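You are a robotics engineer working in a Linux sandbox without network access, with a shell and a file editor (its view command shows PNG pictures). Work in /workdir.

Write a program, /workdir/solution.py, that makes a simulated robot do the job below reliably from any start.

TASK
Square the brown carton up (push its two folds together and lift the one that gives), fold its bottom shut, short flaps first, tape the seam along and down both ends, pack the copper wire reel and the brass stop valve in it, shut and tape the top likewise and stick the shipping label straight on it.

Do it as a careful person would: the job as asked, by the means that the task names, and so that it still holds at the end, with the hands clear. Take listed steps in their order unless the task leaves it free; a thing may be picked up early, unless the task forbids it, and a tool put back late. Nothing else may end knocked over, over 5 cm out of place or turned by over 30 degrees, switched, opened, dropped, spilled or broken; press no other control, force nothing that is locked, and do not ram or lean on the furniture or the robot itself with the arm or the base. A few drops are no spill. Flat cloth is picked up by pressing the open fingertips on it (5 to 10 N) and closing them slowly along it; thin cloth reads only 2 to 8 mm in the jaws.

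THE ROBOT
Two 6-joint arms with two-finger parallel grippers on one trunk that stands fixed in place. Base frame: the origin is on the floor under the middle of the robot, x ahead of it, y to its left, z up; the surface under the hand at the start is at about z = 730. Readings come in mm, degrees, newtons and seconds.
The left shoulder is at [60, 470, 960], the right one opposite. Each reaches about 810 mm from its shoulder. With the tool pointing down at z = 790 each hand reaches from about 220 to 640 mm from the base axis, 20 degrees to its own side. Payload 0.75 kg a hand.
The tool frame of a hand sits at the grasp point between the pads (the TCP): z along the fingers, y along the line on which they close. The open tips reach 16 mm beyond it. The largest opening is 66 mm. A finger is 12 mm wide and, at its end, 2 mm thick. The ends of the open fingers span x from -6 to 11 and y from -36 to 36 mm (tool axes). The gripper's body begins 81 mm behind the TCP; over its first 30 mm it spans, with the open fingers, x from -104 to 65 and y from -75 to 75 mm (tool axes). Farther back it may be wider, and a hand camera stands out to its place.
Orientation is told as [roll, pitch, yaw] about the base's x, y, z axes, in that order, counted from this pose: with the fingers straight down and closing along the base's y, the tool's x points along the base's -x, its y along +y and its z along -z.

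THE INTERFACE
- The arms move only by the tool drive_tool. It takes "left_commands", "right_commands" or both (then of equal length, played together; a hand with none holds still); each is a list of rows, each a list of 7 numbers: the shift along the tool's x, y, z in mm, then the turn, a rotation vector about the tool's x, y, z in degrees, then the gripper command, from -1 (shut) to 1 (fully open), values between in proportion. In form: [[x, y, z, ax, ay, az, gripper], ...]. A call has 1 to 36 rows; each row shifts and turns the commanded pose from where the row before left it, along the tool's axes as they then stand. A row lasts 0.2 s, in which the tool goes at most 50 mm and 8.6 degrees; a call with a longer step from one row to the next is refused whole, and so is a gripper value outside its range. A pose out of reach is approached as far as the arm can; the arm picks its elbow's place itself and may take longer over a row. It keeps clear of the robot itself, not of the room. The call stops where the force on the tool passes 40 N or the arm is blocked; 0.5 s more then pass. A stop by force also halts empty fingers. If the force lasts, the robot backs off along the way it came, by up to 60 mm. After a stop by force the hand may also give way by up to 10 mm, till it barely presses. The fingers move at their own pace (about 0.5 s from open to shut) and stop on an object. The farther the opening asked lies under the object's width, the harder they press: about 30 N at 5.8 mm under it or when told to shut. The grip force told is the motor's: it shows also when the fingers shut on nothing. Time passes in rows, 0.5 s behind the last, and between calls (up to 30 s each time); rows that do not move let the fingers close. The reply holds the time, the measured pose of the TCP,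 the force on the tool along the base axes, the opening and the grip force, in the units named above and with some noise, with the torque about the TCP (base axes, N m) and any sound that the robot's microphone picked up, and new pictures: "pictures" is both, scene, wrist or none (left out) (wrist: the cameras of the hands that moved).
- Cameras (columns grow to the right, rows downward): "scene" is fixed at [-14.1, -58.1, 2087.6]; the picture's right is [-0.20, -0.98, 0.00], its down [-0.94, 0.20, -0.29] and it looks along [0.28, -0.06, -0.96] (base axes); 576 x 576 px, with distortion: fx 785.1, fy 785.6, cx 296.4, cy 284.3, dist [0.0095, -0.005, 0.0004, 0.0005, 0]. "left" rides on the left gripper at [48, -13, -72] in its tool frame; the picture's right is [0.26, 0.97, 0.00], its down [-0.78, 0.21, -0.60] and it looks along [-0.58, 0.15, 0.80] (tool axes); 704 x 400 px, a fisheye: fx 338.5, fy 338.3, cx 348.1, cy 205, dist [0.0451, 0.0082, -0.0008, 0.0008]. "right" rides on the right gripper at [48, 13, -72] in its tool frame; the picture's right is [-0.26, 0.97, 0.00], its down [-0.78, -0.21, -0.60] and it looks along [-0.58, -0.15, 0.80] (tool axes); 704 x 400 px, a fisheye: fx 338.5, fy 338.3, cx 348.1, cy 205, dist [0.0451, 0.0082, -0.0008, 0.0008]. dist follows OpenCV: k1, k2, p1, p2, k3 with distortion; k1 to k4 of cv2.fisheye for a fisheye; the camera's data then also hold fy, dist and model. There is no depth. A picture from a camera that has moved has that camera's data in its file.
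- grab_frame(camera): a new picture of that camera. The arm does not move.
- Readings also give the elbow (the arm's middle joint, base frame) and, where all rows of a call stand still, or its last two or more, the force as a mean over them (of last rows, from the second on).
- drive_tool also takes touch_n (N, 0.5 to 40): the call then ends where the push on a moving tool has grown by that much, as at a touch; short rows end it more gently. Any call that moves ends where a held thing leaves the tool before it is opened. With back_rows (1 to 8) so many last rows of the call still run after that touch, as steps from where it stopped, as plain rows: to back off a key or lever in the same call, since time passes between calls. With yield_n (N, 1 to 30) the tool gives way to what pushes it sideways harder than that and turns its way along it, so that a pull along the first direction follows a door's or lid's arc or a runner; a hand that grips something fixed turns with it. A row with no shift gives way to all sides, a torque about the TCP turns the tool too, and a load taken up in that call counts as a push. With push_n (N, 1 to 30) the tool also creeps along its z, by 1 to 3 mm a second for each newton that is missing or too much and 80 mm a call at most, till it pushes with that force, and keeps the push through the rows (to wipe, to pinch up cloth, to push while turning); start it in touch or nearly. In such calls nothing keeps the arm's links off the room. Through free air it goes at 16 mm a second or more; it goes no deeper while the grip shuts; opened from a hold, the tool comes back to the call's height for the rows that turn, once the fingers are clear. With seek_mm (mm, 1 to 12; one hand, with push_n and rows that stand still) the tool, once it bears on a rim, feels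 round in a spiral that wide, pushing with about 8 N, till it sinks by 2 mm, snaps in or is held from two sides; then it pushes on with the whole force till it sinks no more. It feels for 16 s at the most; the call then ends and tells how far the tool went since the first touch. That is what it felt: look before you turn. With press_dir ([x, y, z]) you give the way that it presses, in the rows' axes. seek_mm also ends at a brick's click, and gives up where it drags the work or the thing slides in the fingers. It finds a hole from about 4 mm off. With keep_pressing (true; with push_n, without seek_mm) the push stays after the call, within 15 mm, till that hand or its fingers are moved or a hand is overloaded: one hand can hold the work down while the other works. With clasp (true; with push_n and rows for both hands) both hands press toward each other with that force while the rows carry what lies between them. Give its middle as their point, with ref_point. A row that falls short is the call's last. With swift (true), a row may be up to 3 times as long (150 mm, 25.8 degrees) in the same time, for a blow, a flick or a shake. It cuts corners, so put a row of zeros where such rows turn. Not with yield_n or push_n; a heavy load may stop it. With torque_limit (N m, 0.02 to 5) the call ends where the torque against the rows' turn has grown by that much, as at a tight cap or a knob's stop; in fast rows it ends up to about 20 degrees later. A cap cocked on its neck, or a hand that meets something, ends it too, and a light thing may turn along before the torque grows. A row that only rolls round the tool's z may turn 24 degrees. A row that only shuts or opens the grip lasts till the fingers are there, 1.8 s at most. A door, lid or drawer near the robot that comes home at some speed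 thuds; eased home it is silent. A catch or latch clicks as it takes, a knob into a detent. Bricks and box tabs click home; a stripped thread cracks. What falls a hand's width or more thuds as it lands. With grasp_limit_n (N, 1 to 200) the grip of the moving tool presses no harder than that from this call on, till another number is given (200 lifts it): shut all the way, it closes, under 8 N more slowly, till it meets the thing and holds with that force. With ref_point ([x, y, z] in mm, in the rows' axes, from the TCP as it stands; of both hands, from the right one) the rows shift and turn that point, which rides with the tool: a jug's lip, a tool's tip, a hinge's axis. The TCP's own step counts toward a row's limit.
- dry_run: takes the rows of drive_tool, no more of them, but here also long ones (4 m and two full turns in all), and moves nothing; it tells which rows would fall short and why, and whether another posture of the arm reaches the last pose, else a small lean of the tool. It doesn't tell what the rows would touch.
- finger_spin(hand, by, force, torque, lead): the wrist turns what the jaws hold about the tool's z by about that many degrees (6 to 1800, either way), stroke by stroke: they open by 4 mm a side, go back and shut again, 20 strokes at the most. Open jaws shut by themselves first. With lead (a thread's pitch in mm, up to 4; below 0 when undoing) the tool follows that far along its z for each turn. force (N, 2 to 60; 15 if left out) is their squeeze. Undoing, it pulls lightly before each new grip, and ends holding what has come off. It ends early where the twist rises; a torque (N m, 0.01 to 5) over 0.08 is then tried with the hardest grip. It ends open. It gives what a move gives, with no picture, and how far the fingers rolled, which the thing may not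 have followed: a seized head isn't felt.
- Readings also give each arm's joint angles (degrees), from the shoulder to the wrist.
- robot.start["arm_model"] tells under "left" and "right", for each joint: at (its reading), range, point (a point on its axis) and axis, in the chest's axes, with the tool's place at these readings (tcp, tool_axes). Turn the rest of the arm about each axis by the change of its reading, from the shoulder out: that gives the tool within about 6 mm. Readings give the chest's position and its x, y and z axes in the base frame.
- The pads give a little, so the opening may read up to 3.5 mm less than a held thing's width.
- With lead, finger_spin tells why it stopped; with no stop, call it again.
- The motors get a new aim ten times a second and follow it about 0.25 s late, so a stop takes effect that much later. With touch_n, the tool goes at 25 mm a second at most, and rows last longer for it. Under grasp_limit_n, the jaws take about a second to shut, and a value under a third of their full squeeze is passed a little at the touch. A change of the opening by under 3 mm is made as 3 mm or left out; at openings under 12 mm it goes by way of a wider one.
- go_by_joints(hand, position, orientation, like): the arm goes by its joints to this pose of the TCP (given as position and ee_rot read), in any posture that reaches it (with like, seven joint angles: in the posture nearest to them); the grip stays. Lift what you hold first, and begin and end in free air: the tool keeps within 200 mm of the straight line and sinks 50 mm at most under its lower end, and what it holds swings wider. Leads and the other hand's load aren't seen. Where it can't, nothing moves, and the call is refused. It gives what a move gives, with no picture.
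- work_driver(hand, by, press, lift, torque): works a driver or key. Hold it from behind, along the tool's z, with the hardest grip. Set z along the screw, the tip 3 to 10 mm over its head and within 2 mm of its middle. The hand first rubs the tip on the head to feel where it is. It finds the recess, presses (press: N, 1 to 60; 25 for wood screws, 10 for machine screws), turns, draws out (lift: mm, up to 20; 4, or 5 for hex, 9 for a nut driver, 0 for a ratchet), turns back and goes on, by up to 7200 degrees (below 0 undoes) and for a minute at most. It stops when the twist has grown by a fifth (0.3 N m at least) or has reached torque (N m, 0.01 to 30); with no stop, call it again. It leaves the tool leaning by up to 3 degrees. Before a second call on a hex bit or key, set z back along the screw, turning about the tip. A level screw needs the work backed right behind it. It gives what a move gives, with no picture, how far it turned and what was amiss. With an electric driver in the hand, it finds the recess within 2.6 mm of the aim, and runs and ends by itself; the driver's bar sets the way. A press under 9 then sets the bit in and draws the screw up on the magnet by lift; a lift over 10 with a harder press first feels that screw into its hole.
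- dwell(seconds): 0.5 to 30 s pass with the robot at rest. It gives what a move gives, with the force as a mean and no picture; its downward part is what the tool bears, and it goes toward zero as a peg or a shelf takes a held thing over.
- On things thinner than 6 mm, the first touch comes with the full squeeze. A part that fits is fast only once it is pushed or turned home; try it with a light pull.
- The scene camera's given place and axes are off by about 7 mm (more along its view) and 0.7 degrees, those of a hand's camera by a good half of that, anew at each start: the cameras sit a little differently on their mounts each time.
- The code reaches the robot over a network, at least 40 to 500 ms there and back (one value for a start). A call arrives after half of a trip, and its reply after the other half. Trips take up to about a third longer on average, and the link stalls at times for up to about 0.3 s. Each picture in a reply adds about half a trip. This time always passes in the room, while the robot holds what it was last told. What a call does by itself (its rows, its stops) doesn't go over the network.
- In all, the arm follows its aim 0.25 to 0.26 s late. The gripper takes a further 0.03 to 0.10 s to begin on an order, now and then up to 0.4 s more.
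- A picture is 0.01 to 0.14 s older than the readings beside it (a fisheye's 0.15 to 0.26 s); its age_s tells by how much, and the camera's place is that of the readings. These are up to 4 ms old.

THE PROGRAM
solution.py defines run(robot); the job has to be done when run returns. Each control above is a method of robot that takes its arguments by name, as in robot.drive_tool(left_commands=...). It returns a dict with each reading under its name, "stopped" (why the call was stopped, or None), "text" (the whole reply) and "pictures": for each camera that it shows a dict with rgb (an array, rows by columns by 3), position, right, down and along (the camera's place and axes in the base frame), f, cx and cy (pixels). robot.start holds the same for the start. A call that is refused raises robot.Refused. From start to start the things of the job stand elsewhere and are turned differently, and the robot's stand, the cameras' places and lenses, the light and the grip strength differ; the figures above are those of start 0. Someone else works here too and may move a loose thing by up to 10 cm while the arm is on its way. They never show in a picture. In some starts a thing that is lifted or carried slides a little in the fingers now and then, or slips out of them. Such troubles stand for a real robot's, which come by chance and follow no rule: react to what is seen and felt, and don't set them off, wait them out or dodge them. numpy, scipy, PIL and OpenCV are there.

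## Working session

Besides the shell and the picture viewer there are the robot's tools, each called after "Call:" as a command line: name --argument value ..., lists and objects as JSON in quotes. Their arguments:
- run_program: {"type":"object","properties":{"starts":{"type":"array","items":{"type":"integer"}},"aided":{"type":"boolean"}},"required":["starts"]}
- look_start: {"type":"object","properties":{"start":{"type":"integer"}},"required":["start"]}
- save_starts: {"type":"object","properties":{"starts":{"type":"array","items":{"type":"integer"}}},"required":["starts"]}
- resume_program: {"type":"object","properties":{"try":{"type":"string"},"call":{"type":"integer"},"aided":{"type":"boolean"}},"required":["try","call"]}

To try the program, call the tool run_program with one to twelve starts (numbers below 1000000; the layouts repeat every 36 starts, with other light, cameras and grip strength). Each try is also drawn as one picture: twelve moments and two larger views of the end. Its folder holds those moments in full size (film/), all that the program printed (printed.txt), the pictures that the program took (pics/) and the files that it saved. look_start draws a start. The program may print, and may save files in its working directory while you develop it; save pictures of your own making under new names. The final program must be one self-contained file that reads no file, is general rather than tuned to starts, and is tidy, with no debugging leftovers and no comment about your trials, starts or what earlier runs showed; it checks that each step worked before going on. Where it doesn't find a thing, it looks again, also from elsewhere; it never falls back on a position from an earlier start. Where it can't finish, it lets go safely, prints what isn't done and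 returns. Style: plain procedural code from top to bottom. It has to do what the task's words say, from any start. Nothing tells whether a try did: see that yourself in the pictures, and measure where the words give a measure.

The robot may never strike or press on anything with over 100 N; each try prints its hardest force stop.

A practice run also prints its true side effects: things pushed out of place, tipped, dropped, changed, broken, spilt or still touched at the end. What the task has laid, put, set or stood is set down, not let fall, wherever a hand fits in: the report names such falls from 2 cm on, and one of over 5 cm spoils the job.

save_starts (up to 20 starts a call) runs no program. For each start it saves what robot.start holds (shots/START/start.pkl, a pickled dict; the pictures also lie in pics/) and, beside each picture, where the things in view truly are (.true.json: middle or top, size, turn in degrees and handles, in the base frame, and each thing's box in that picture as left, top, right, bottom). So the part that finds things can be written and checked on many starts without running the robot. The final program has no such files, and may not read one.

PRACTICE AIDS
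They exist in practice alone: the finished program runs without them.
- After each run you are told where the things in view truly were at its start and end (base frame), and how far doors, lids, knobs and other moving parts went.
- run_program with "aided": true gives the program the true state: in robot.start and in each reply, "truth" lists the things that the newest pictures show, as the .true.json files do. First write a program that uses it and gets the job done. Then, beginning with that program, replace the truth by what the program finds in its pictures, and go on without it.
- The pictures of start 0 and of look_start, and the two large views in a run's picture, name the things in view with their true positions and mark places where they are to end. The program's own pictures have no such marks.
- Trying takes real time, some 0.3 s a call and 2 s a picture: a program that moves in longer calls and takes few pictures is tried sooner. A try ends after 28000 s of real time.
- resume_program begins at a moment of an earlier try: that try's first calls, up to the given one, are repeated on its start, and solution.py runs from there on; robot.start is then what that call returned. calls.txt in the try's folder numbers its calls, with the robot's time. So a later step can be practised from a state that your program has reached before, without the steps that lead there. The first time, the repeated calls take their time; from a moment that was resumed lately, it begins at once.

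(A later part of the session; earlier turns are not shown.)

```bash
cd /workdir; cat src/a_base.py src/d_plan.py
```

```text
"""Erects a carton, tapes its bottom, packs it, tapes its top and labels it.

Lengths are in mm, angles in degrees, forces in N, places in the base frame. A pose is (position, axes);
a waypoint is a pose, with the force that the tool is to exert there as an optional third member.
"""
import re
from contextlib import suppress

import cv2
import numpy as np
from scipy.sparse import coo_matrix
from scipy.sparse.csgraph import connected_components
from scipy.spatial.transform import Rotation

X, Y, Z = np.eye(3)
LEFT, RIGHT = HANDS = ("left", "right")
SIDE = {LEFT: 1, RIGHT: -1}
OTHER = {LEFT: RIGHT, RIGHT: LEFT}
TABLE = 730.0
STATE = {}  # the robot, its last reply, and what has been found out about the room


class Trouble(Exception):
    """A step has not worked."""


# ---------------------------------------------------------------- geometry

def sin(angle):
    return np.sin(np.radians(angle))


def cos(angle):
    return np.cos(np.radians(angle))


def norm(v):
    return np.linalg.norm(v, axis=-1)


def unit(v):
    return np.asarray(v, float) / norm(v)[..., None]


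def heading(angle):
    return np.stack([cos(angle), sin(angle), 0 * cos(angle)], -1)


def azimuth(v):
    return np.degrees(np.arctan2(v[1], v[0]))


def wrap(angle, period=360):
    return (angle + period / 2) % period - period / 2


def rot(axis, angle):
    x, y, z = unit(axis)
    k = np.array([[0, -z, y], [z, 0, -x], [-y, x, 0]])
    return np.eye(3) + sin(angle) * k + (1 - cos(angle)) * k @ k


def frame(z, x):
    """Axes with this z, and with x as near to the given one as can be."""
    y = unit(np.cross(z, x))
    return np.column_stack([np.cross(y, unit(z)), y, unit(z)])


def moved(pose, shift):
    return (pose[0] + shift, *pose[1:])


def grid(*ranges):
    return np.stack(np.meshgrid(*ranges, indexing="ij"), -1).reshape(-1, len(ranges)).astype(float)


# ---------------------------------------------------------------- the arms

LINKS = np.array([[0, 0, 0], [0, 0, 0], [60, 0, 300], [0, 0, 200], [0, 0, 100], [0, 0, 0]], float)
LOWEST = np.array([-175, -104, 2, -175, -105, -175.0])
HIGHEST = np.array([175, 70, 178, 175, 126, 175.0])
STIFFNESS = np.array([1.2, 4.2, 3.8, 0.7, 1.3, 0.19])  # N m per degree
FARTHEST_LEAD = 50  # a command that lies much farther beyond the tool counts as a blocked arm
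DOWN = np.diag([-1.0, 1, -1])
TIP = np.array([2, 0, 16.0])
SHOULDER = {hand: (np.array([60.0, 470 * SIDE[hand], 960]), np.eye(3)) for hand in HANDS}  # as the readings have it
ARM = {hand: {} for hand in HANDS}
EMPTY = dict(held=None, carried=[], load=(0, TIP), point=TIP)  # what a hand holds, its outline, its weight, where it pushes


def chain(hand, q, shoulder=None):
    """The joints' points and axes, and the tool's pose, at the joint angles q."""
    (p, axes), points, directions = shoulder or ARM[hand]["shoulder"], [], []
    roll = -SIDE[hand] * Z
    for link, axis, angle in zip(LINKS, (roll, Y, Y, roll, Y, roll), q):
        p = p + axes @ link
        points.append(p)
        directions.append(axes @ axis)
        axes = axes @ rot(axis, angle)
    return np.array(points), np.array(directions), p + 200 * axes[:, 2], axes


def forward(hand, q, shoulder=None):
    return chain(hand, q, shoulder)[2:]


def inverse(hand, pose, near=None, shoulder=None):
    """Joint angles for a pose, in the posture nearest to near; None if it is too far."""
    p, axes = shoulder or ARM[hand]["shoulder"]
    w = (pose[0] - 200 * pose[1][:, 2] - p) @ axes
    d, upper, fore, crank = norm(w), np.hypot(60, 300), 300, np.arctan2(60, 300)
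    if not 60 < d < upper + fore - 0.5:
        return None
    q2 = np.arctan2(np.hypot(w[0], w[1]), w[2]) - np.arccos((upper**2 + d**2 - fore**2) / (2 * upper * d)) - crank
    q3 = np.pi - np.arccos((upper**2 + fore**2 - d**2) / (2 * upper * fore)) + crank
    m = (axes @ rot(Z, azimuth(w)) @ rot(Y, np.degrees(q2 + q3))).T @ pose[1]
    s = -SIDE[hand]
    q = np.degrees([s * np.arctan2(w[1], w[0]), q2, q3, s * np.arctan2(m[1, 2], m[0, 2]),
                    np.arccos(np.clip(m[2, 2], -1, 1)), s * np.arctan2(m[2, 1], -m[2, 0])])
    return q if near is None or np.abs(q - near).sum() <= np.abs(flipped(q) - near).sum() else flipped(q)


def flipped(q):
    """The other posture of the wrist for the same pose."""
    return np.r_[q[:3], wrap(q[3] + 180), -q[4], wrap(q[5] + 180)]


def within(q, margin=0):
    return q is not None and (q > LOWEST + margin).all() and (q < HIGHEST - margin).all()


def lever(hand, q, point):
    """The matrix that turns a force at a point of the tool into joint torques."""
    points, axes, p, tool = chain(hand, q)
    return np.cross(axes, p + tool @ point - points) / 1000


def droop(hand, q):
    """How far the joints sag under the arm's weight and its load, and their dead band."""
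    points, axes, _, tool = chain(hand, q)
    index = np.arange(6)[:, None]
    arms = (points[4] + tool @ [-15, 0, 80] - points
            + 0.7 * (points[4] - points) * (index < 3) + 0.8 * (points[2] - points) * (index < 2))
    moment = (np.cross(arms, -Z) * axes).sum(1) / 1000
    weight, middle = ARM[hand]["load"]
    sag = moment * [0, 1.22, 0.8, 5.5, 4, 0] - weight * lever(hand, q, middle) @ Z / STIFFNESS
    return sag, np.array([0.14, 0.27 + 0.57 * abs(moment[1]), 0.43, 0.22, 0.18, 0.2])


def read_joints(hand):
    """The joint angles as read, refined by the finer reading of the tool's pose."""
    reply = STATE["reply"]
    q = np.array(reply[hand + "_joint angles"])[[0, 1, 3, 4, 5, 6]]
    axes = Rotation.from_euler("xyz", reply[hand + "_ee_rot"], degrees=True).as_matrix() @ DOWN
    fine = inverse(hand, (np.array(reply[hand + "_position"]), axes), q, SHOULDER[hand])
    return fine if fine is not None and np.abs(fine - q).max() < 0.5 else q


def joints(hand):
    return read_joints(hand) + ARM[hand]["offset"]


def actual(hand, point=TIP):
    """Where a point of the tool has got to."""
    p, axes = forward(hand, joints(hand))
    return p + axes @ point


def aimed(hand):
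    return forward(hand, ARM[hand]["aim"])


def opening(hand):
    return STATE["reply"][hand + "_gripper_width"]


def call(control, **arguments):
    reply = getattr(STATE["robot"], control)(**arguments)
    STATE["reply"] = {**STATE["reply"], **reply}
    STATE["sounds"] += str(reply.get("heard") or "")
    return reply


def by_joints(hand, q):
    """Sends an arm to the joint angles q by its joints; tells whether it went."""
    arm = ARM[hand]
    read = q - arm["offset"] - droop(hand, q)[0]
    p, axes = forward(hand, read, SHOULDER[hand])
    try:
        call("go_by_joints", hand=hand, position=p.tolist(), like=np.insert(read, 2, 0).tolist(),
             orientation=Rotation.from_matrix(axes @ DOWN).as_euler("xyz", degrees=True).tolist())
    except STATE["robot"].Refused:
        return False
    arm.update(aim=q, lead=np.zeros(6), push=np.zeros(3), command=(p, axes))
    return True


def anchor(hand):
    """Makes the commanded pose known, as that which keeps the arm where it is."""
    if not by_joints(hand, joints(hand)):
        ARM[hand].update(aim=joints(hand), lead=np.zeros(6), push=np.zeros(3),
                         command=forward(hand, read_joints(hand), SHOULDER[hand]))


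def next_row(hand, q, push, lead):
    """The row that brings the soft arm to the joint angles q, pushing with the given force."""
    arm = ARM[hand]
    sag, band = droop(hand, q)
    if lead:
        arm["lead"] = np.clip(arm["lead"] + 2 * (q - arm["aim"]), -band, band)
    beyond = lever(hand, q, arm["point"]) @ push / STIFFNESS
    beyond *= FARTHEST_LEAD / max(1000 * norm(np.radians(beyond) @ lever(hand, q, np.zeros(3))), FARTHEST_LEAD)
    goal = forward(hand, q + arm["lead"] - arm["offset"] - sag + beyond, SHOULDER[hand])
    p, axes = arm["command"]
    shift = axes.T @ (goal[0] - p)
    turn = Rotation.from_matrix(axes.T @ goal[1]).as_rotvec(degrees=True)
    shift, turn = shift * 49.5 / max(norm(shift), 49.5), turn * 8.5 / max(norm(turn), 8.5)
    arm.update(aim=q, push=push, command=(p + axes @ shift, axes @ Rotation.from_rotvec(turn, True).as_matrix()))
    return [*shift.tolist(), *turn.tolist(), float(np.clip(arm["jaws"] / 33 - 1, -1, 1))]


def play(tracks, lead=True):
    """Plays a list of (joint angles, push) for each hand, a row for each."""
    while any(tracks.values()):
        rows = {hand + "_commands": [next_row(hand, q, push, lead) for q, push in track[:36]]
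                for hand, track in tracks.items()}
        reply, played = call("drive_tool", **rows), 36
        cause = reply["stopped"] or "out of reach" * ("out of reach" in reply["text"])
        if cause:
            for hand in HANDS:
                anchor(hand)
            if "left the tool" not in cause or any(ARM[hand]["held"] in ("gun", "reel", "valve") for hand in tracks):
                raise Trouble(f"a move was cut short ({cause})")
            played = int(re.search(r"\d+", cause)[0])
        tracks = {hand: track[played:] for hand, track in tracks.items()}


def count_rows(a, b, step, turn):
    angle = np.degrees(np.arccos(np.clip((np.trace(a[1].T @ b[1]) - 1) / 2, -1, 1)))
    return int(np.ceil(max(norm(b[0] - a[0]) / step, angle / turn, 1)))


def go(left=None, right=None, step=25, turn=5, still=0, lead=True):
    """Moves the hands together in straight lines through their waypoints; step and turn are a row's."""
    ways = {hand: [way] if isinstance(way, tuple) else way for hand, way in zip(HANDS, (left, right)) if way}
    last = {hand: (*aimed(hand), ARM[hand]["push"]) for hand in ways}
    tracks = {hand: [(ARM[hand]["aim"], ARM[hand]["push"])] for hand in ways}
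    for waypoints in zip(*ways.values()):
        goal = {hand: (*waypoint, np.zeros(3))[:3] for hand, waypoint in zip(ways, waypoints)}
        rows = max(max(count_rows(last[hand], goal[hand], step, turn),
                       int(np.ceil(norm(goal[hand][2] - last[hand][2]) / 3))) for hand in ways)
        for hand, track in tracks.items():
            a, b = last[hand], goal[hand]
            twist = Rotation.from_matrix(a[1].T @ b[1]).as_rotvec()
            for k in np.arange(1, rows + 1) / rows:
                pose = a[0] + k * (b[0] - a[0]), a[1] @ Rotation.from_rotvec(k * twist).as_matrix()
                q = inverse(hand, pose, track[-1][0])
                if not within(q) or np.abs(q - track[-1][0]).max() > 60:
                    raise Trouble(f"the {hand} hand cannot reach {pose[0].round()}")
                track.append((q, a[2] + k * (b[2] - a[2])))
        last = goal
    play({hand: track[1:] + track[-1:] * still for hand, track in tracks.items()}, lead)


def set_jaws(hand, width, rows=3):
    """Opens or shuts the jaws with the arm at rest; with no rows, they move during the next move."""
    ARM[hand]["jaws"] = width
    if rows:
        play({hand: [(ARM[hand]["aim"], ARM[hand]["push"])] * rows})


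def stick(tip, toward, slope, roll=0):
    """The pose with the fingertips at tip, pointing toward an azimuth and down by slope."""
    axes = frame(cos(slope) * heading(toward) - sin(slope) * Z, -sin(slope) * heading(toward) - cos(slope) * Z)
    axes = axes @ rot(Z, roll)
    return tip - axes @ TIP, axes


# ---------------------------------------------------------------- keeping clear

def solid(middle, size, axes=np.eye(3)):
    return np.array(middle, float), axes, np.array(size, float) / 2


def shell(x0, x1, y0, y1, z0, z1, pitch=22):
    """Points on the surface of a block."""
    points = grid(*[np.linspace(a, b, int(np.ceil((b - a) / pitch)) + 1) for a, b in ((x0, x1), (y0, y1), (z0, z1))])
    return points[((points == [x0, y0, z0]) | (points == [x1, y1, z1])).any(1)]


FINGER = np.array([[x, y, z] for z in range(16, -53, -17)
                   for x in np.linspace(-3 - 0.37 * (16 - z), 8 + 0.32 * (16 - z), 3)
                   for y in (0, 2 + 0.37 * (16 - z))])
PALM = {hand: [shell(-25, 25, -76, 76, -99, -73), shell(-113, -60, -27, 27, -138, -93),
               shell(44, 65, -13 * SIDE[hand] - 14, -13 * SIDE[hand] + 14, -94, -72),
               shell(-60, -25, -20, 20, -133, -85), shell(-34, 34, -34, 34, -160, -100, 34)] for hand in HANDS}
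ROOM = {"table": [solid((600, 0, TABLE - 100), (900, 3000, 200))], "beam": [solid((0, 0, 770), (350, 1400, 112))],
        "arm bases": [solid(p - 110 * Z, (110, 110, 100)) for p, _ in SHOULDER.values()],
        "leaflets": [solid((662, 0, TABLE - 29), (120, 3000, 900), rot(Y, 29))]}


def obstacles(*without):
    return [block for name, blocks in ROOM.items() if name not in without for block in blocks]


def fingers(width):
    finger = FINGER + width / 2 * Y
    return [finger, finger * [1, -1, 1]]


def outline(hand, q, width=None, carried=None):
    """Points all over the arm, the hand and what it carries, and a radius for each."""
    points, _, p, axes = chain(hand, q)
    parts = PALM[hand] + (fingers(ARM[hand]["jaws"]) + ARM[hand]["carried"] if width is None else fingers(width) + carried)
    tool = np.vstack(parts) @ axes.T + p
    links = np.vstack([np.linspace(points[1], points[2], 7)[1:], np.linspace(points[2], points[4], 9),
                       p - 170 * axes[:, 2]])
    return np.vstack([tool, links]), np.r_[np.zeros(len(tool)), np.full(len(links), 40.0)]


def distance(points, block):
    beyond = np.abs((points - block[0]) @ block[1]) - block[2]
    return norm(np.maximum(beyond, 0)) + np.minimum(beyond.max(-1), 0)


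def gap(points, radii, solids):
    return min((distance(points, block) - radii).min() for block in solids)


def arm_solids(hand, q):
    points, _, p, axes = chain(hand, q)
    parts = [((0, 0, -28), (56, 90, 90)), ((20, 0, -86), (90, 152, 28)), ((-45, 0, -115), (140, 60, 55)),
             ((0, 0, -165), (76, 76, 130))]
    parts += [((part.max(0) + part.min(0)) / 2, np.ptp(part, axis=0)) for part in ARM[hand]["carried"]]
    links = [solid((a + b) / 2, (70, 70, norm(b - a) + 60), frame(b - a, np.cross(b - a, Z) + 1e-6))
             for a, b in (points[[1, 2]], points[[2, 4]])]
    return [solid(p + axes @ middle, size, axes) for middle, size in parts] + links


def joint_rows(hand, a, b):
    rows = 1
    while True:
        angles = np.linspace(a, b, rows + 1)
        poses = [forward(hand, q) for q in angles]
        if all(count_rows(u, v, 42, 7.5) == 1 for u, v in zip(poses, poses[1:])):
            return list(angles[1:])
        rows += 1 + rows // 8


def route(hand, a, b, solids):
    """Joint angles, row by row, that lead from a to b around the solids."""
    ends = [(points, gap(points, radii, solids)) for points, radii in (outline(hand, a), outline(hand, b))]

    def free(u, v):
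        for q in np.linspace(u, v, int(np.abs(v - u).max() / 3) + 2):
            points, radii = outline(hand, q)
            if gap(points, radii, solids) < min(30, *[g - 3 + 0.15 * norm(points - end).max() for end, g in ends]):
                return False
        return True

    def around(q):
        p, axes = forward(hand, q)
        home = unit((SHOULDER[hand][0] - p) * [1, 1, 0])
< truncated lines 364-560 >
... (40, 0, 4), (55, 0, 4), (40, 0, 0), (25, 0, 0),
                             (20, 40, 0)):
        way.append([])
        for side in (2, 3):
            hinge, inward = side_of(place, UPRIGHT, side)
            rim = hinge + 76 * (cos(angle) * Z - sin(angle) * inward) + 2 * (sin(angle) * Z + cos(angle) * inward)
            flank, up = cos(35) * inward - sin(35) * Z, cos(35) * Z + sin(35) * inward
            tip = rim + 18 * flank + off * up + 6 * (sin(55) * inward + cos(55) * Z)
            way[-1].append((*stick(tip, azimuth(inward), 55), -push * up))
    return way


def gun_lifting_way(gun, grip, shift):
    """From the gun lying flat to the gun on edge in the air. Its nose bears on the table till it is on edge;
    first it slides there by a shift of its place."""
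    way = []
    for roll, pitch, lift, share in ((0, 0, 0, 0), (5, 5, 0, 0.1), (15, 8, 0, 1), (35, 17, 0, 1), (55, 25, 0, 1), (75, 33, 0, 1),
                                     (90, 38, 0, 1), (90, 38, 20, 1), (90, 38, 130, 1)):
        axes, foot = rot(Z, gun[3] + share * shift[3]) @ rot(Y, pitch) @ rot(X, roll), ROLLER * [1, 1, 0]
        origin = own(gun, foot) + share * shift[:3] + (lift + 11 * np.sqrt(1 - min(axes[2, 2]**2, 1))) * Z - axes @ foot
        way.append((origin - axes @ grip[1].T @ grip[0], axes @ grip[1].T))
    return way


def strip_way(place, waist, grip):
    """The stages of laying a strip from the far end to the near one. On the near wall the gun sags in the jaws."""
    top, onward = own(place, (waist + 52.5) * Z), -heading(place[3])
    first, last = -TAIL[waist], 7 - TAIL[waist]
    stages = dict(  # the roller along the seam and over the top, the gun's lean, the push along the seam and down
        coming=[(-165, 30, 15, 0, 0), (-150, first, 15, 0, 0), (-135, first, 10, 0, 0)],
        starting=[(-126.5, first, 10, push, 0) for push in (5, 6, 7, 8, 9)],
        rising=[(-126.5, first + 4, 10, 6, 0), (-126.5, -10, 12, 6, 0), (-127, 2, 14, 1, 0), (-124, 11, 17, 0, 0),
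                (-116, 16, 20, 0, 0), (-106, 16, 25, 0, 0)],
        first=[(-102, 12.5, 27, 0, 5), (-60, 12.5, 35, 0, 6), (-30, 12.5, 40, 0, 6)],
        second=[(40, 12.5, 45, 0, 7), (100, 12.5, 45, 0, 7)],
        falling=[(112, 12.5, 50, 0, 4), (122, 12.5, 57, 0, 0), (132, 5, 58, 0, 0), (134, -12, 58, 0, 0), (126.5, -12, 58, -2, 0),
                 (126.5, -12, 58, -5.5, 0), (126.5, last, 57, -5.5, 0)],
        cutting=[(126.5, last, lean, -5.5, 0) for lean in (48, 43, 38, 32)],
        leaving=[(126.5, last, 42, 0, 0), (155, last, 42, 0, 0), (160, 50, 35, 0, 0)])

    def waypoint(along, height, lean, push, press):
        axes = frame(np.cross(Z, onward), -cos(lean) * Z - sin(lean) * onward) @ grip[1].T
        return top + along * onward + height * Z - axes @ (grip[0] + grip[1] @ ROLLER), axes, push * onward - press * Z

    return {name: [waypoint(*row) for row in stage] for name, stage in stages.items()}


def holding_way(place, waist):
    """The stages of the left hand, which holds the flaps shut ahead of the roller and the carton still behind it."""
    stages = dict(ahead=[(-60, 12, 11, 5), (-60, -11, 11, 5), (-60, -11, 5, 9)],
                  yielding=[(-60, -11, 13, 0), (-60, 60, 30, 0), (-20, 90, 30, 0)],
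                  behind=[(30, 60, 30, 0), (30, 0, 20, 0), (30, 0, 5, 3), (30, 0, 5, 13)], leaving=[(30, 0, 15, 0), (30, 130, 85, 0)])
    return {name: [(*stick(own(place, [x, y, waist + 52.5 + z]), place[3] - 90, 30), -press * Z) for x, y, z, press in stage]
            for name, stage in stages.items()}


def clasp(pivot, yaw, turned, squeeze=0, off=0):
    """Both hands on the side walls: the left one is a pivot, the open right one turns the top toward the robot."""
    across, pair = heading(yaw + 90), []
    for s, angle, slope in ((1, 180, 15), (-1, 90 + turned, turned / 6)):
        down = rot(across, -angle) @ Z
        axes = frame(sin(slope) * down - s * cos(slope) * across, down)
        bearing = [2.5 - 5.5 * min(slope / 5, 1), 0, 16]
        pair.append((pivot + s * (79 + off) * across - axes @ bearing, axes, -s * squeeze * across))
    return pair


def carrying_way(start, end, turn):
    """Takes the carton at one pivot, turns it by 0 or 90 degrees and sets it down; start and end are the pivot's places."""
    def at(pivot, height, *state):
        return clasp(pivot[:3] + height * Z, pivot[3], *state)

    first = 90 - turn
    carrying = ([at(end, TABLE + 205 - end[2], turned, 9) for turned in range(0, 91, 15)] if turn else
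                [at(pivot, 20, 90, 9) for pivot in np.linspace(start, end, 4)])
    return ([at(start, 25, first, 0, 40), at(start, 0, first, 0, 8)],
            [at(start, height, first, 9) for height in (0, 0, 20)], carrying + [at(end, 15, 90, 9)],
            [at(end, -2, 90, 9), at(end, -2, 90), at(end, 0, 90, 0, 10), at(end, 20, 90, 0, 40)])


def shifted(place, point):
    return np.r_[own(place, point), place[3]]


def shifting_way(place, work, waist):
    return carrying_way(shifted(place, (waist + 40) * Z), shifted(work, (waist + 40) * Z), 0)


def tipping_way(place, work):
    """From bottom up to lying on the near end, a little short of the work place."""
    return carrying_way(shifted(place, (UPSIDE_DOWN + 18) * Z), shifted(work, [-30, 0, 114]), 90)


def righting_way(place, work):
    """From lying on the near end to upright at the work place."""
    return carrying_way(shifted(place, [41, 0, 164]), shifted(work, [-50, 0, UPRIGHT + 41]), 90)


def grasp_way(foot, turn, lean, heights=(85, 20, 0)):
    """The hand comes down on the top rim of the reel or the valve, which stands at foot."""
    axes = rot(Z, turn) @ rot(Y, lean) @ DOWN
    return [(foot[:3] + (30.5 + height) * Z - axes @ TIP, axes) for height in heights]


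def peeling_way(label):
    """The left hand comes to the overhanging end of the label, and draws the label off the feeder."""
    return [stick(own(label, [0, y - 57, z + 75]), label[3] + 90, 22, 90)
            for y, z in ((-25, 60), (-15, 8), (-5, 2), (15, -4), (0, 0), (-25, 5), (-60, 12), (-100, 25), (-100, 120))]


def label_way(place):
    """The left hand lowers the label, far end first, and in the last three rows draws back from under it."""
    return [stick(own(place, [x, LABEL_Y, UPRIGHT + 52.5 + z]), place[3], 22, 90)
            for x, z in ((-22, 110), (-22, 66), (-22, 56), (-29, 42), (-36, 26), (-40, 12), (-41, 6), (-41, 13), (-64, 15), (-68, 70))]


def dabbing_way(place):
    """The right hand presses the label on spot by spot; on the third spot it waits for the left one to let go."""
    spots = [(x, 0) for x in (46, 19, -8, -21, -34, -48, 5, 32, 57)] + [(x, y) for y in (28, -28) for x in range(-48, 58, 21)]
    rows = [(46, 0, 70, 0)] + [(x, y, z, press) for x, y in spots for z, press in ((12, 0), (0, 5), (0, 5), (12, 0))]
    return [(*stick(own(place, [x, LABEL_Y + y, UPRIGHT + 55.5 + z]), place[3] + 90, 55), -press * Z) for x, y, z, press in rows]


# ---------------------------------------------------------------- choosing places

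AMPLE = 25


def follow(hand, way):
    """Joint angles along a way, in the posture that stays farthest from the limits, and how far that is in mm."""
    first, runs = inverse(hand, way[0]), []
    for q in () if first is None else (first, flipped(first)):
        run = [q]
        for pose in way[1:]:
            run.append(inverse(hand, pose, run[-1]))
            if run[-1] is None:
                return None, -1
        steady = 100 - np.abs(np.diff(run, axis=0, prepend=[q])).max()
        runs.append((run, 4 * min(np.min(run - LOWEST), np.min(HIGHEST - run), np.abs(run)[:, 4].min(), steady, 15)))
    return max(runs, key=lambda pair: pair[1], default=(None, -1))


def margins(hand, way, width, solids, carried=()):
    """How much room an arm has along a way: to the limits of its joints, of its reach, and to the solids."""
    yield 604 - max(norm(pose[0] - 200 * pose[1][:, 2] - SHOULDER[hand][0]) for pose in way)
    run, slack = follow(hand, way)
    yield slack
    for q in run or ():
        yield gap(*outline(hand, q, width, list(carried)), solids)


def pair_margins(pairs, widths, solids):
    for hand, way, width in zip(HANDS, unzip(pairs), widths):
        yield from margins(hand, way, width, solids)


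def roomiest(options, room_for, ample):
    """The first option that leaves ample room, or else the one that leaves the most; and how much that is."""
    most, chosen = 0, None
    for option in options:
        least = ample
        for margin in room_for(option):
            least = min(least, margin)
            if least <= most:
                break
        if least > most:
            most, chosen = least, option
        if most >= ample:
            break
    return chosen, most


def choose(options, room_for, purpose, ample=AMPLE):
    chosen, _ = roomiest(options, room_for, ample)
    if chosen is None:
        raise Trouble(f"there is no room {purpose}")
    return chosen


def entry(hand, way):
    """The joint angles from which a hand can follow a way."""
    run, slack = follow(hand, way)
    if slack <= 0:
        raise Trouble(f"a place is out of the {hand} hand's reach")
    return run[0]


def approach(left=None, right=None):
    """Brings the hands to where their ways begin."""
    travel(*[way and entry(hand, way) for hand, way in zip(HANDS, (left, right))])


def by_nearness(places, near, weights=(1, 1, 0, 4)):
    return places[np.argsort(norm((places - near) * weights), kind="stable")]


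def carried_gun(grip):
    return [part @ grip[1].T + grip[0] for part in body_points("gun")]


def best_lifting_way(gun, grip):
    def room_for(way):
        yield from margins(RIGHT, way, 20, obstacles("table", "gun", "unknown"))
        yield from (margin + 15 for margin in margins(RIGHT, way[2:], 20, obstacles("table", "gun"), carried_gun(grip)))

    shifts = by_nearness(grid(np.arange(-100, 30, 25), np.arange(0, 250, 30), [0], np.arange(0, -41, -10)), np.zeros(4))
    return choose([gun_lifting_way(gun, grip, shift) for shift in shifts], room_for, "to lift the gun")


def end_flap_margins(place, waist, solids):
    for side in (0, 1):
        yield max(min(margins(RIGHT, short_flap_way(*side_of(place, waist, side), turn), 66, solids)) for turn in (1, -1))


def work_margins(place, waist):
    """The room for all that is done to the carton at a place, with that side up."""
    solids = obstacles("table", "beam", "flat carton", "carton")
    yield from (place[0] - FIRM_X - 90, gap(own(place, shell(-114, 114, -79, 79, 0, 100)), 0, solids) + 5)
    yield from margins(LEFT, whole(holding_way(place, waist)), 0, solids)
    yield from margins(RIGHT, whole(strip_way(place, waist, GUN_GRIP)), 20, solids, carried_gun(GUN_GRIP))
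    yield from pair_margins(long_flaps_way(place, waist, 0, (0, 0)), (0, 0), solids)
    if waist == UPSIDE_DOWN:
        yield from pair_margins(sum(tipping_way(place, place), []), (0, 50), solids)
    else:
        yield from margins(LEFT, label_way(place), 10, solids)
        yield from (margin + 6 for margin in margins(LEFT, label_way(place), 10, ROOM["beam"]))


def work_place(waist):
    places = grid(np.arange(FIRM_X + 115, 470, 15), np.arange(-200, -30, 15), [TABLE], [-5, 0, 5, 10])
    return choose(by_nearness(places, [415, -110, TABLE, 0]), lambda place: work_margins(place, waist), "for the carton")


def standing_place(work):
    """Where the carton is first stood up and has its end flaps folded."""
    solids = obstacles("table", "flat carton", "carton")

    def room_for(place):
        yield gap(own(place, shell(-150, 150, -85, 85, 0, 100)), 0, solids) + 5
        yield from pair_margins(sum(standing_way(place), []), (40, 40), solids)
        place = place + [0, 0, 0, 6]
        yield from end_flap_margins(place, UPSIDE_DOWN, solids)
        yield from pair_margins(sum(shifting_way(place, work, UPSIDE_DOWN), []), (0, 50), solids)

    places = grid(np.arange(FIRM_X + 95, 450, 15), np.arange(-230, -30, 15), [TABLE], [15, 20, 25, 30])
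    return choose(by_nearness(places, [400, -120, TABLE, 25]), room_for, "to stand the carton up", 18)


def packing_place(start):
    """Where the carton is to stand once it is turned over."""
    solids = obstacles("table", "beam", "carton")

    def room_for(place):
        yield gap(own(place, shell(-145, 114, -79, 79, 0, 100)), 0, solids) + 5
        yield from pair_margins(spread_way(place), (0, 0), solids)
        for way in righting_way(shifted(place, -6 * X), place), tipping_way(start, place):
            yield from (margin + 8 for margin in pair_margins(sum(way, []), (0, 50), solids))
        yield from end_flap_margins(place, UPRIGHT, solids)
        yield from work_margins(place, UPRIGHT)

    places = grid(np.arange(FIRM_X + 115, 450, 15), np.arange(-160, -60, 10), [TABLE], [0, 5])
    return choose(by_nearness(places, [FIRM_X + 115, -124, TABLE, 0]), room_for, "to pack the carton", 16)


def best_grasp(hand, foot, leans, solids):
    """The turn and the lean with which a hand best comes down on a thing at foot, and the room that it has."""
    bearing = azimuth(foot[:3] - SHOULDER[hand][0])
    options = [(bearing + s * turn, lean) for lean in leans for turn in range(0, 170, 24) for s in (1, -1)[:1 + (turn > 0)]]
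    return roomiest(options, lambda option: margins(hand, grasp_way(foot, *option), 66, solids), 15)


def relay_place(name, lean):
    """Where the left hand, with this lean, can set a thing down for the right one to take it; None if nowhere."""
    solids = obstacles("table", name)

    def room_for(foot):
        yield gap(foot[:3] + 20 * Z, 38, solids)
        yield best_grasp(RIGHT, foot, LEANS[RIGHT], solids)[1]
        yield best_grasp(LEFT, foot, [lean], solids)[1]

    feet = grid(np.arange(FIRM_X + 30, 430, 15), np.arange(NEAREST_Y + 5, 145, 12), [TABLE], [0])
    return roomiest(by_nearness(feet, feet[0] + [0, 14, 0, 0]), room_for, 13)[0]


def squaring_margins(flat, stand, solids):
    yield from own(flat, [[-120, -OFF_MIDDLE, 0], [270, -OFF_MIDDLE, 0]])[:, 0] - FIRM_X
    yield from pair_margins([beside_folds(flat, 60, 20), beside_folds(flat, 0, 20)] + opening_way(flat, stand), (40, 40), solids)


def squaring_place(flat, stand):
    """The nearest place to square the flat carton up, to which it can be slid without meeting anything."""
    solids, points = obstacles("table", "flat carton"), shell(-112, 262, -127, 127, 7, 7)
    now = min(gap(own(flat, points), 0, solids), 10)

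    def room_for(goal):
        yield AMPLE * (own(goal, points)[:, 1].max() <= max(own(flat, points)[:, 1].max(), THINGS["label"][1]))
        for place in np.linspace(goal, flat, 5)[:-1]:
            yield 15 + gap(own(place, points), 0, solids) - now
        yield from squaring_margins(goal, stand, solids)

    places = grid(np.arange(310, 470, 10), np.arange(-220, 30, 10), [TABLE], np.arange(-115, -60, 5))
    return choose(by_nearness(places, flat, (1, 1, 0, 3)), room_for, "to square the carton", 15)
```

```bash
cd /workdir; sed -n 360,420p src/a_base.py; sed -n 1,145p src/d_plan.py
```

```text
    def around(q):
        p, axes = forward(hand, q)
        home = unit((SHOULDER[hand][0] - p) * [1, 1, 0])
        near = [inverse(hand, (p + k * way, axes), q)
                for k in (50, 100, 160, 230) for way in (Z, -axes[:, 2], unit(Z + home), home)]
        return [q] + [c for c in near if within(c) and np.abs(c - q).max() < 70 and free(q, c)][:8]

    def length(way):
        return np.abs(np.diff(way, axis=0) * [2, 2, 2, 1, 1, 0.5]).max(1).sum()

    ways = [[a, b]]
    if not free(a, b):
        starts, goals, mean = around(a), around(b), (a + b) / 2
        high = [np.r_[mean[0] - back, lift, mean[3:]] for back in (0, 25, 50) for lift in ((-10, 80), (-35, 100))]
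        ways = sorted(([a, u, v, b] for u in starts for v in goals), key=length)
        ways += sorted(([a, u, m, v, b] for u in starts[:5] for v in goals[:5] for m in high), key=length)
    for way in ways:
        if all(free(u, v) for u, v in zip(way[1:-2], way[2:-1])):
            return [q for u, v in zip(way, way[1:]) if norm(u - v) > 1e-6 for q in joint_rows(hand, u, v)] or [b]
    raise Trouble(f"there is no free way for the {hand} hand")


def sweep(ways):
    """Plays ways of joint angles. Where a wrist is nearly straight, rows would lose the posture: joints take over."""
    bent = np.all([np.abs(way)[:, 4] > 9 for way in ways.values()], 0)
    for part in np.split(np.arange(len(bent)), np.flatnonzero(np.diff(bent)) + 1):
        if bent[part[0]]:
            play({hand: [(way[k], np.zeros(3)) for k in [*part, part[-1]]] for hand, way in ways.items()})
        elif not all(by_joints(hand, way[min(part[-1] + 1, len(way) - 1)]) for hand, way in ways.items()):
            raise Trouble("a wrist cannot turn over")


def travel(left=None, right=None):
    """Brings the hands through free air to poses or joint angles, together where their ways lie apart."""
    goals = {hand: inverse(hand, goal) if isinstance(goal, tuple) else np.array(goal, float)
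             for hand, goal in zip(HANDS, (left, right)) if goal is not None}
    for hand, q in goals.items():
        if not within(q):
            raise Trouble(f"a place is out of the {hand} hand's reach")
    room = obstacles()
    if len(goals) == 2:
        ways = {hand: route(hand, ARM[hand]["aim"], goals[hand], room) for hand in HANDS}
        rows = max(map(len, ways.values()))
        ways = {hand: way + way[-1:] * (rows - len(way)) for hand, way in ways.items()}
        apart = [gap(*outline(LEFT, a), arm_solids(RIGHT, b)) for a, b in zip(ways[LEFT], ways[RIGHT])]
        if min(apart) > min(40, apart[0] - 3, apart[-1] - 3):
            return sweep(ways)
    for hand in sorted(goals, key=lambda h: -gap(*outline(h, goals[h]), arm_solids(OTHER[h], ARM[OTHER[h]]["aim"]))):
        sweep({hand: route(hand, ARM[hand]["aim"], goals[hand], room + arm_solids(OTHER[hand], ARM[OTHER[hand]]["aim"]))})


def wake(robot):
    STATE.update(robot=robot, reply=robot.start, sounds="", errors=np.zeros(42))
    for hand in HANDS:
        ARM[hand].update(offset=np.zeros(6), shoulder=SHOULDER[hand], jaws=66, **EMPTY)
        anchor(hand)


# ---------------------------------------------------------------- the things
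# The standing carton has its own axes: x along its seam, from the middle of its foot. Its sides, each with a flap,
# are numbered: 0 the far end, 1 the near end, 2 the left side, 3 the right side.

THINGS = {}  # the place of each thing
GOODS = {"reel": 53, "valve": 31}  # what is to be packed, and the width of its top rim
BODIES = {"flat carton": [((75, 0, 7), (374, 254, 14))], "reel": [((0, 0, 19), (50, 50, 38))],
          "valve": [((0, 0, 14), (72, 28, 28)), ((0, 0, 35), (30, 30, 12))],
          "gun": [((-89, -17, 29), (130, 22, 34)), ((36, 8, 29), (100, 100, 58)), ((118, -38, 28), (72, 52, 56))],
          "label": [((0, 26, 37), (120, 118, 75)), ((0, 0, 73), (76, 114, 6))]}
UPSIDE_DOWN, UPRIGHT = 126.5, 52.5  # how high the middle of the walls stands
LABEL_Y = 31  # the label goes this far left of the seam
FIRM_X = 285  # from here on there is surely table
NEAREST_Y = 62  # a thing that lies farther right is in the way of the standing carton


def own(place, points):
    """Points that are given in a thing's own axes, in the base frame."""
    return place[:3] + np.array(points, float) @ rot(Z, place[3]).T


def body_points(name):
    return [shell(*np.column_stack([np.subtract(middle, np.divide(size, 2)), np.add(middle, np.divide(size, 2))]).ravel())
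            for middle, size in BODIES[name]]


def note(name, place):
    THINGS[name] = place
    ROOM[name] = [solid(own(place, middle), size, rot(Z, place[3])) for middle, size in BODIES[name]]


def side_of(place, waist, side, shear=0):
    """The middle of a flap's hinge, and the way from there into the carton."""
    s = 1 - 2 * (side % 2)
    middle, inward = (112 * s * X, -s * heading(shear)) if side < 2 else (77 * s * heading(90 + shear), -s * Y)
    return own(place, middle + (waist + (46.5 if side < 2 else 50.5)) * Z), rot(Z, place[3]) @ inward


# ---------------------------------------------------------------- the ways of the hands

FOLD_EDGE = np.array([-3, 0, 16.0])  # the edge of the fingertips that bears on a fold
OFF_MIDDLE = 16  # the folds are held this much toward the bottom flaps
OPENING = [  # shear, squeeze, slope of the diagonal, height, lean of each hand, share of the way to where it is to stand
    (2, 15, 0, 0, 65, 65, 0), (10, 15, 4, 12, 65, 65, 0), (20, 14, 9, 28, 65, 65, 0), (40, 11, 16, 50, 60, 65, 0),
    (60, 8, 24, 68, 60, 65, 0), (75, 6, 15, 100, 42, 52, 0), (85, 6, 0, 150, 28, 40, 0.3), (105, 6, 0, 185, 22, 42, 0.7),
    (135, 6, 0, 215, 20, 44, 1), (135, 12, 0, 230, 20, 44, 1), (135, 12, 0, 245, 15, 15, 1)]
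GUN_GRIP = np.array([-36, 17, 34.0]), DOWN  # the gun's pose in the tool's axes
ROLLER = np.array([141, -50.5, 28])
LEANS = {LEFT: (0, -10, -20, 10, 20, -30), RIGHT: (0, -10, -20)}  # for the reel and the valve
TAIL = {UPSIDE_DOWN: 54, UPRIGHT: 44}  # how far down the end walls the tape goes; the top's must not meet the bottom's


def whole(stages):
    return sum(stages.values(), [])


def unzip(pairs):
    return [pair[0] for pair in pairs], [pair[1] for pair in pairs]


def at_folds(middle, along, up, shear, squeeze, leans, wide=0, dip=0):
    """Both hands on the two folds that are pushed together."""
    span = np.sqrt(220**2 + 150**2 + 2 * 220 * 150 * cos(shear)) + shear / 30 + wide
    turns = [frame(s * cos(lean) * along - sin(lean) * up, -s * sin(lean) * along - cos(lean) * up)
             for s, lean in zip((1, -1), leans)]
    turns[0] = rot(np.cross(Z, turns[0][:, 2]), dip) @ turns[0]
    return [(middle - s * along * span / 2 - axes @ FOLD_EDGE - off * along, axes, s * squeeze * along)
            for s, axes, off in zip((1, -1), turns, (20 * sin(dip), 0))]


def beside_folds(flat, height, wide):
    return at_folds(own(flat, [75, -OFF_MIDDLE, 4.6 + height]), heading(flat[3]), Z, 2, 0, (65, 65), wide)


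def opening_way(flat, stand):
    """From the first push on the folds to the carton hanging over the place where it is to stand, open and overbent."""
    start, way = own(flat, [75, -OFF_MIDDLE, 4]), []
    for shear, squeeze, slope, height, *leans, share in OPENING:
        along = heading(flat[3] + share * (-90 - flat[3]))
        way.append(at_folds(start + share * (stand[:3] - start) * [1, 1, 0] + height * Z, cos(slope) * along + sin(slope) * Z,
                            cos(slope) * Z - sin(slope) * along, shear, squeeze, leans))
    return way


def standing_way(place):
    """Turns the open carton bottom up, sets it down and lets it spring back."""
    over, along = place[:3] + 253 * Z, heading(place[3] - 141)
    up, seat = np.cross(Z, along), place[:3] + (UPSIDE_DOWN + OFF_MIDDLE) * Z
    return ([at_folds(over, -Y, rot(Y, roll) @ Z, 135, 12, (15 - roll / 9,) * 2) for roll in (45, 90)],
            [at_folds(seat + height * Z, along, up, 135, 10, (-8, 8), 0, dip) for height, dip in ((50, 0), (15, 9), (1, 9))],
            [at_folds(seat + height * Z, along, up, shear, 0, (-8, 8), 0, dip)
             for shear, height, dip in ((135, 1, 9), (105, 1, 9), (88, 10, 15), (85, 90, 20))])


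def drag_way(flat, goal, points):
    """Upright fingers that press on points of the flat carton and slide it to the goal."""
    places = np.linspace(flat, goal, 5)
    rows = [(flat, 90, 0), (flat, 20, 0), (flat, 10, 3), *[(place, 10, 10) for place in places], (goal, 10, 0), (goal, 90, 0)]
    turns = {hand: rot(np.cross(Z, SHOULDER[hand][0] - flat[:3]), 7) @ DOWN for hand in points}
    return {hand: [(own(place, [*point, height]) - turns[hand] @ TIP, turns[hand], -press * Z) for place, height, press in rows]
            for hand, point in points.items()}


def inner_finger(hinge, inward, tip, slope, turn, push):
    """The hand across a wall, pointing out of the carton, with the tip of its inner finger at a point."""
    axes = frame(-cos(slope) * inward - sin(slope) * Z, turn * np.cross(Z, inward))
    tip = hinge + tip[0] * inward + tip[1] * Z - 33 * (sin(slope) * inward - cos(slope) * Z)
    return tip - axes @ TIP, axes, -push * Z


def short_flap_way(hinge, inward, turn):
    """Folds an end flap in with the back of the inner finger; then the jaws straddle the wall and overbend it."""
    way = []
    for angle, reach, slope, off, push in ((0, 58, 50, 32, 0), (0, 58, 55, 8, 0), (0, 58, 55, 0, 3), (15, 58, 55, 0, 5),
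                                           (30, 58, 55, 0, 6), (50, 58, 65, 0, 6), (70, 52, 75, 0, 7), (90, 48, 80, 0, 8)):
        along, out = np.array([sin(angle), cos(angle)]), np.array([-cos(angle), sin(angle)])
        flank = np.array([cos(slope - 20), sin(slope - 20)])
        tip = reach * along if angle + slope > 110 else 76 * along - (76 - reach) * flank + off * flank[::-1] * [-1, 1]
        way.append(inner_finger(hinge, inward, tip + 2 * out + 2 * np.array([-sin(slope), cos(slope)]), slope, turn, push))
    return way + [inner_finger(hinge, inward, tip, slope, turn, push)
                  for tip, slope, push in (((45.5, -28), 80, 8), ((52, 30), 75, 0), ((60, 100), 70, 0))]


def long_flaps_way(place, waist, shear, angles):
    """Both hands fold the side flaps in, from the angles at which they stand; in the last row they let go."""
    way = []
    for share, off, push in ((0, 35, 0), (0, 6, 0), (0.15, 0, 2), (0.35, 0, 4), (0.55, 0, 5), (0.75, 0, 7), (1, 0, 8), (1, 0, 11),
                             (1, 70, 0)):
        way.append([])
        for side, first, x in zip((2, 3), angles, (-60, -46)):
            hinge, inward = side_of(place, waist, side, shear)
            angle = first + share * (90 - first)
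            out = sin(angle) * Z - cos(angle) * inward
            tip = hinge + x * heading(place[3]) + 58 * (cos(angle) * Z + sin(angle) * inward) + (2 + off) * out
            way[-1].append((*stick(tip, azimuth(inward), 30 + min(angle, 0) / 2), -push * out))
    return way


def spread_way(place):
    """Both hands bend the side flaps of the top outward."""
    way = []
    for angle, off, push in ((0, 40, 0), (0, 6, 0), (10, 0, 2), (25, 0, 3), (40, 0, 4), (55, 0, 4), (40, 0, 0), (25, 0, 0),
                             (20, 40, 0)):
```

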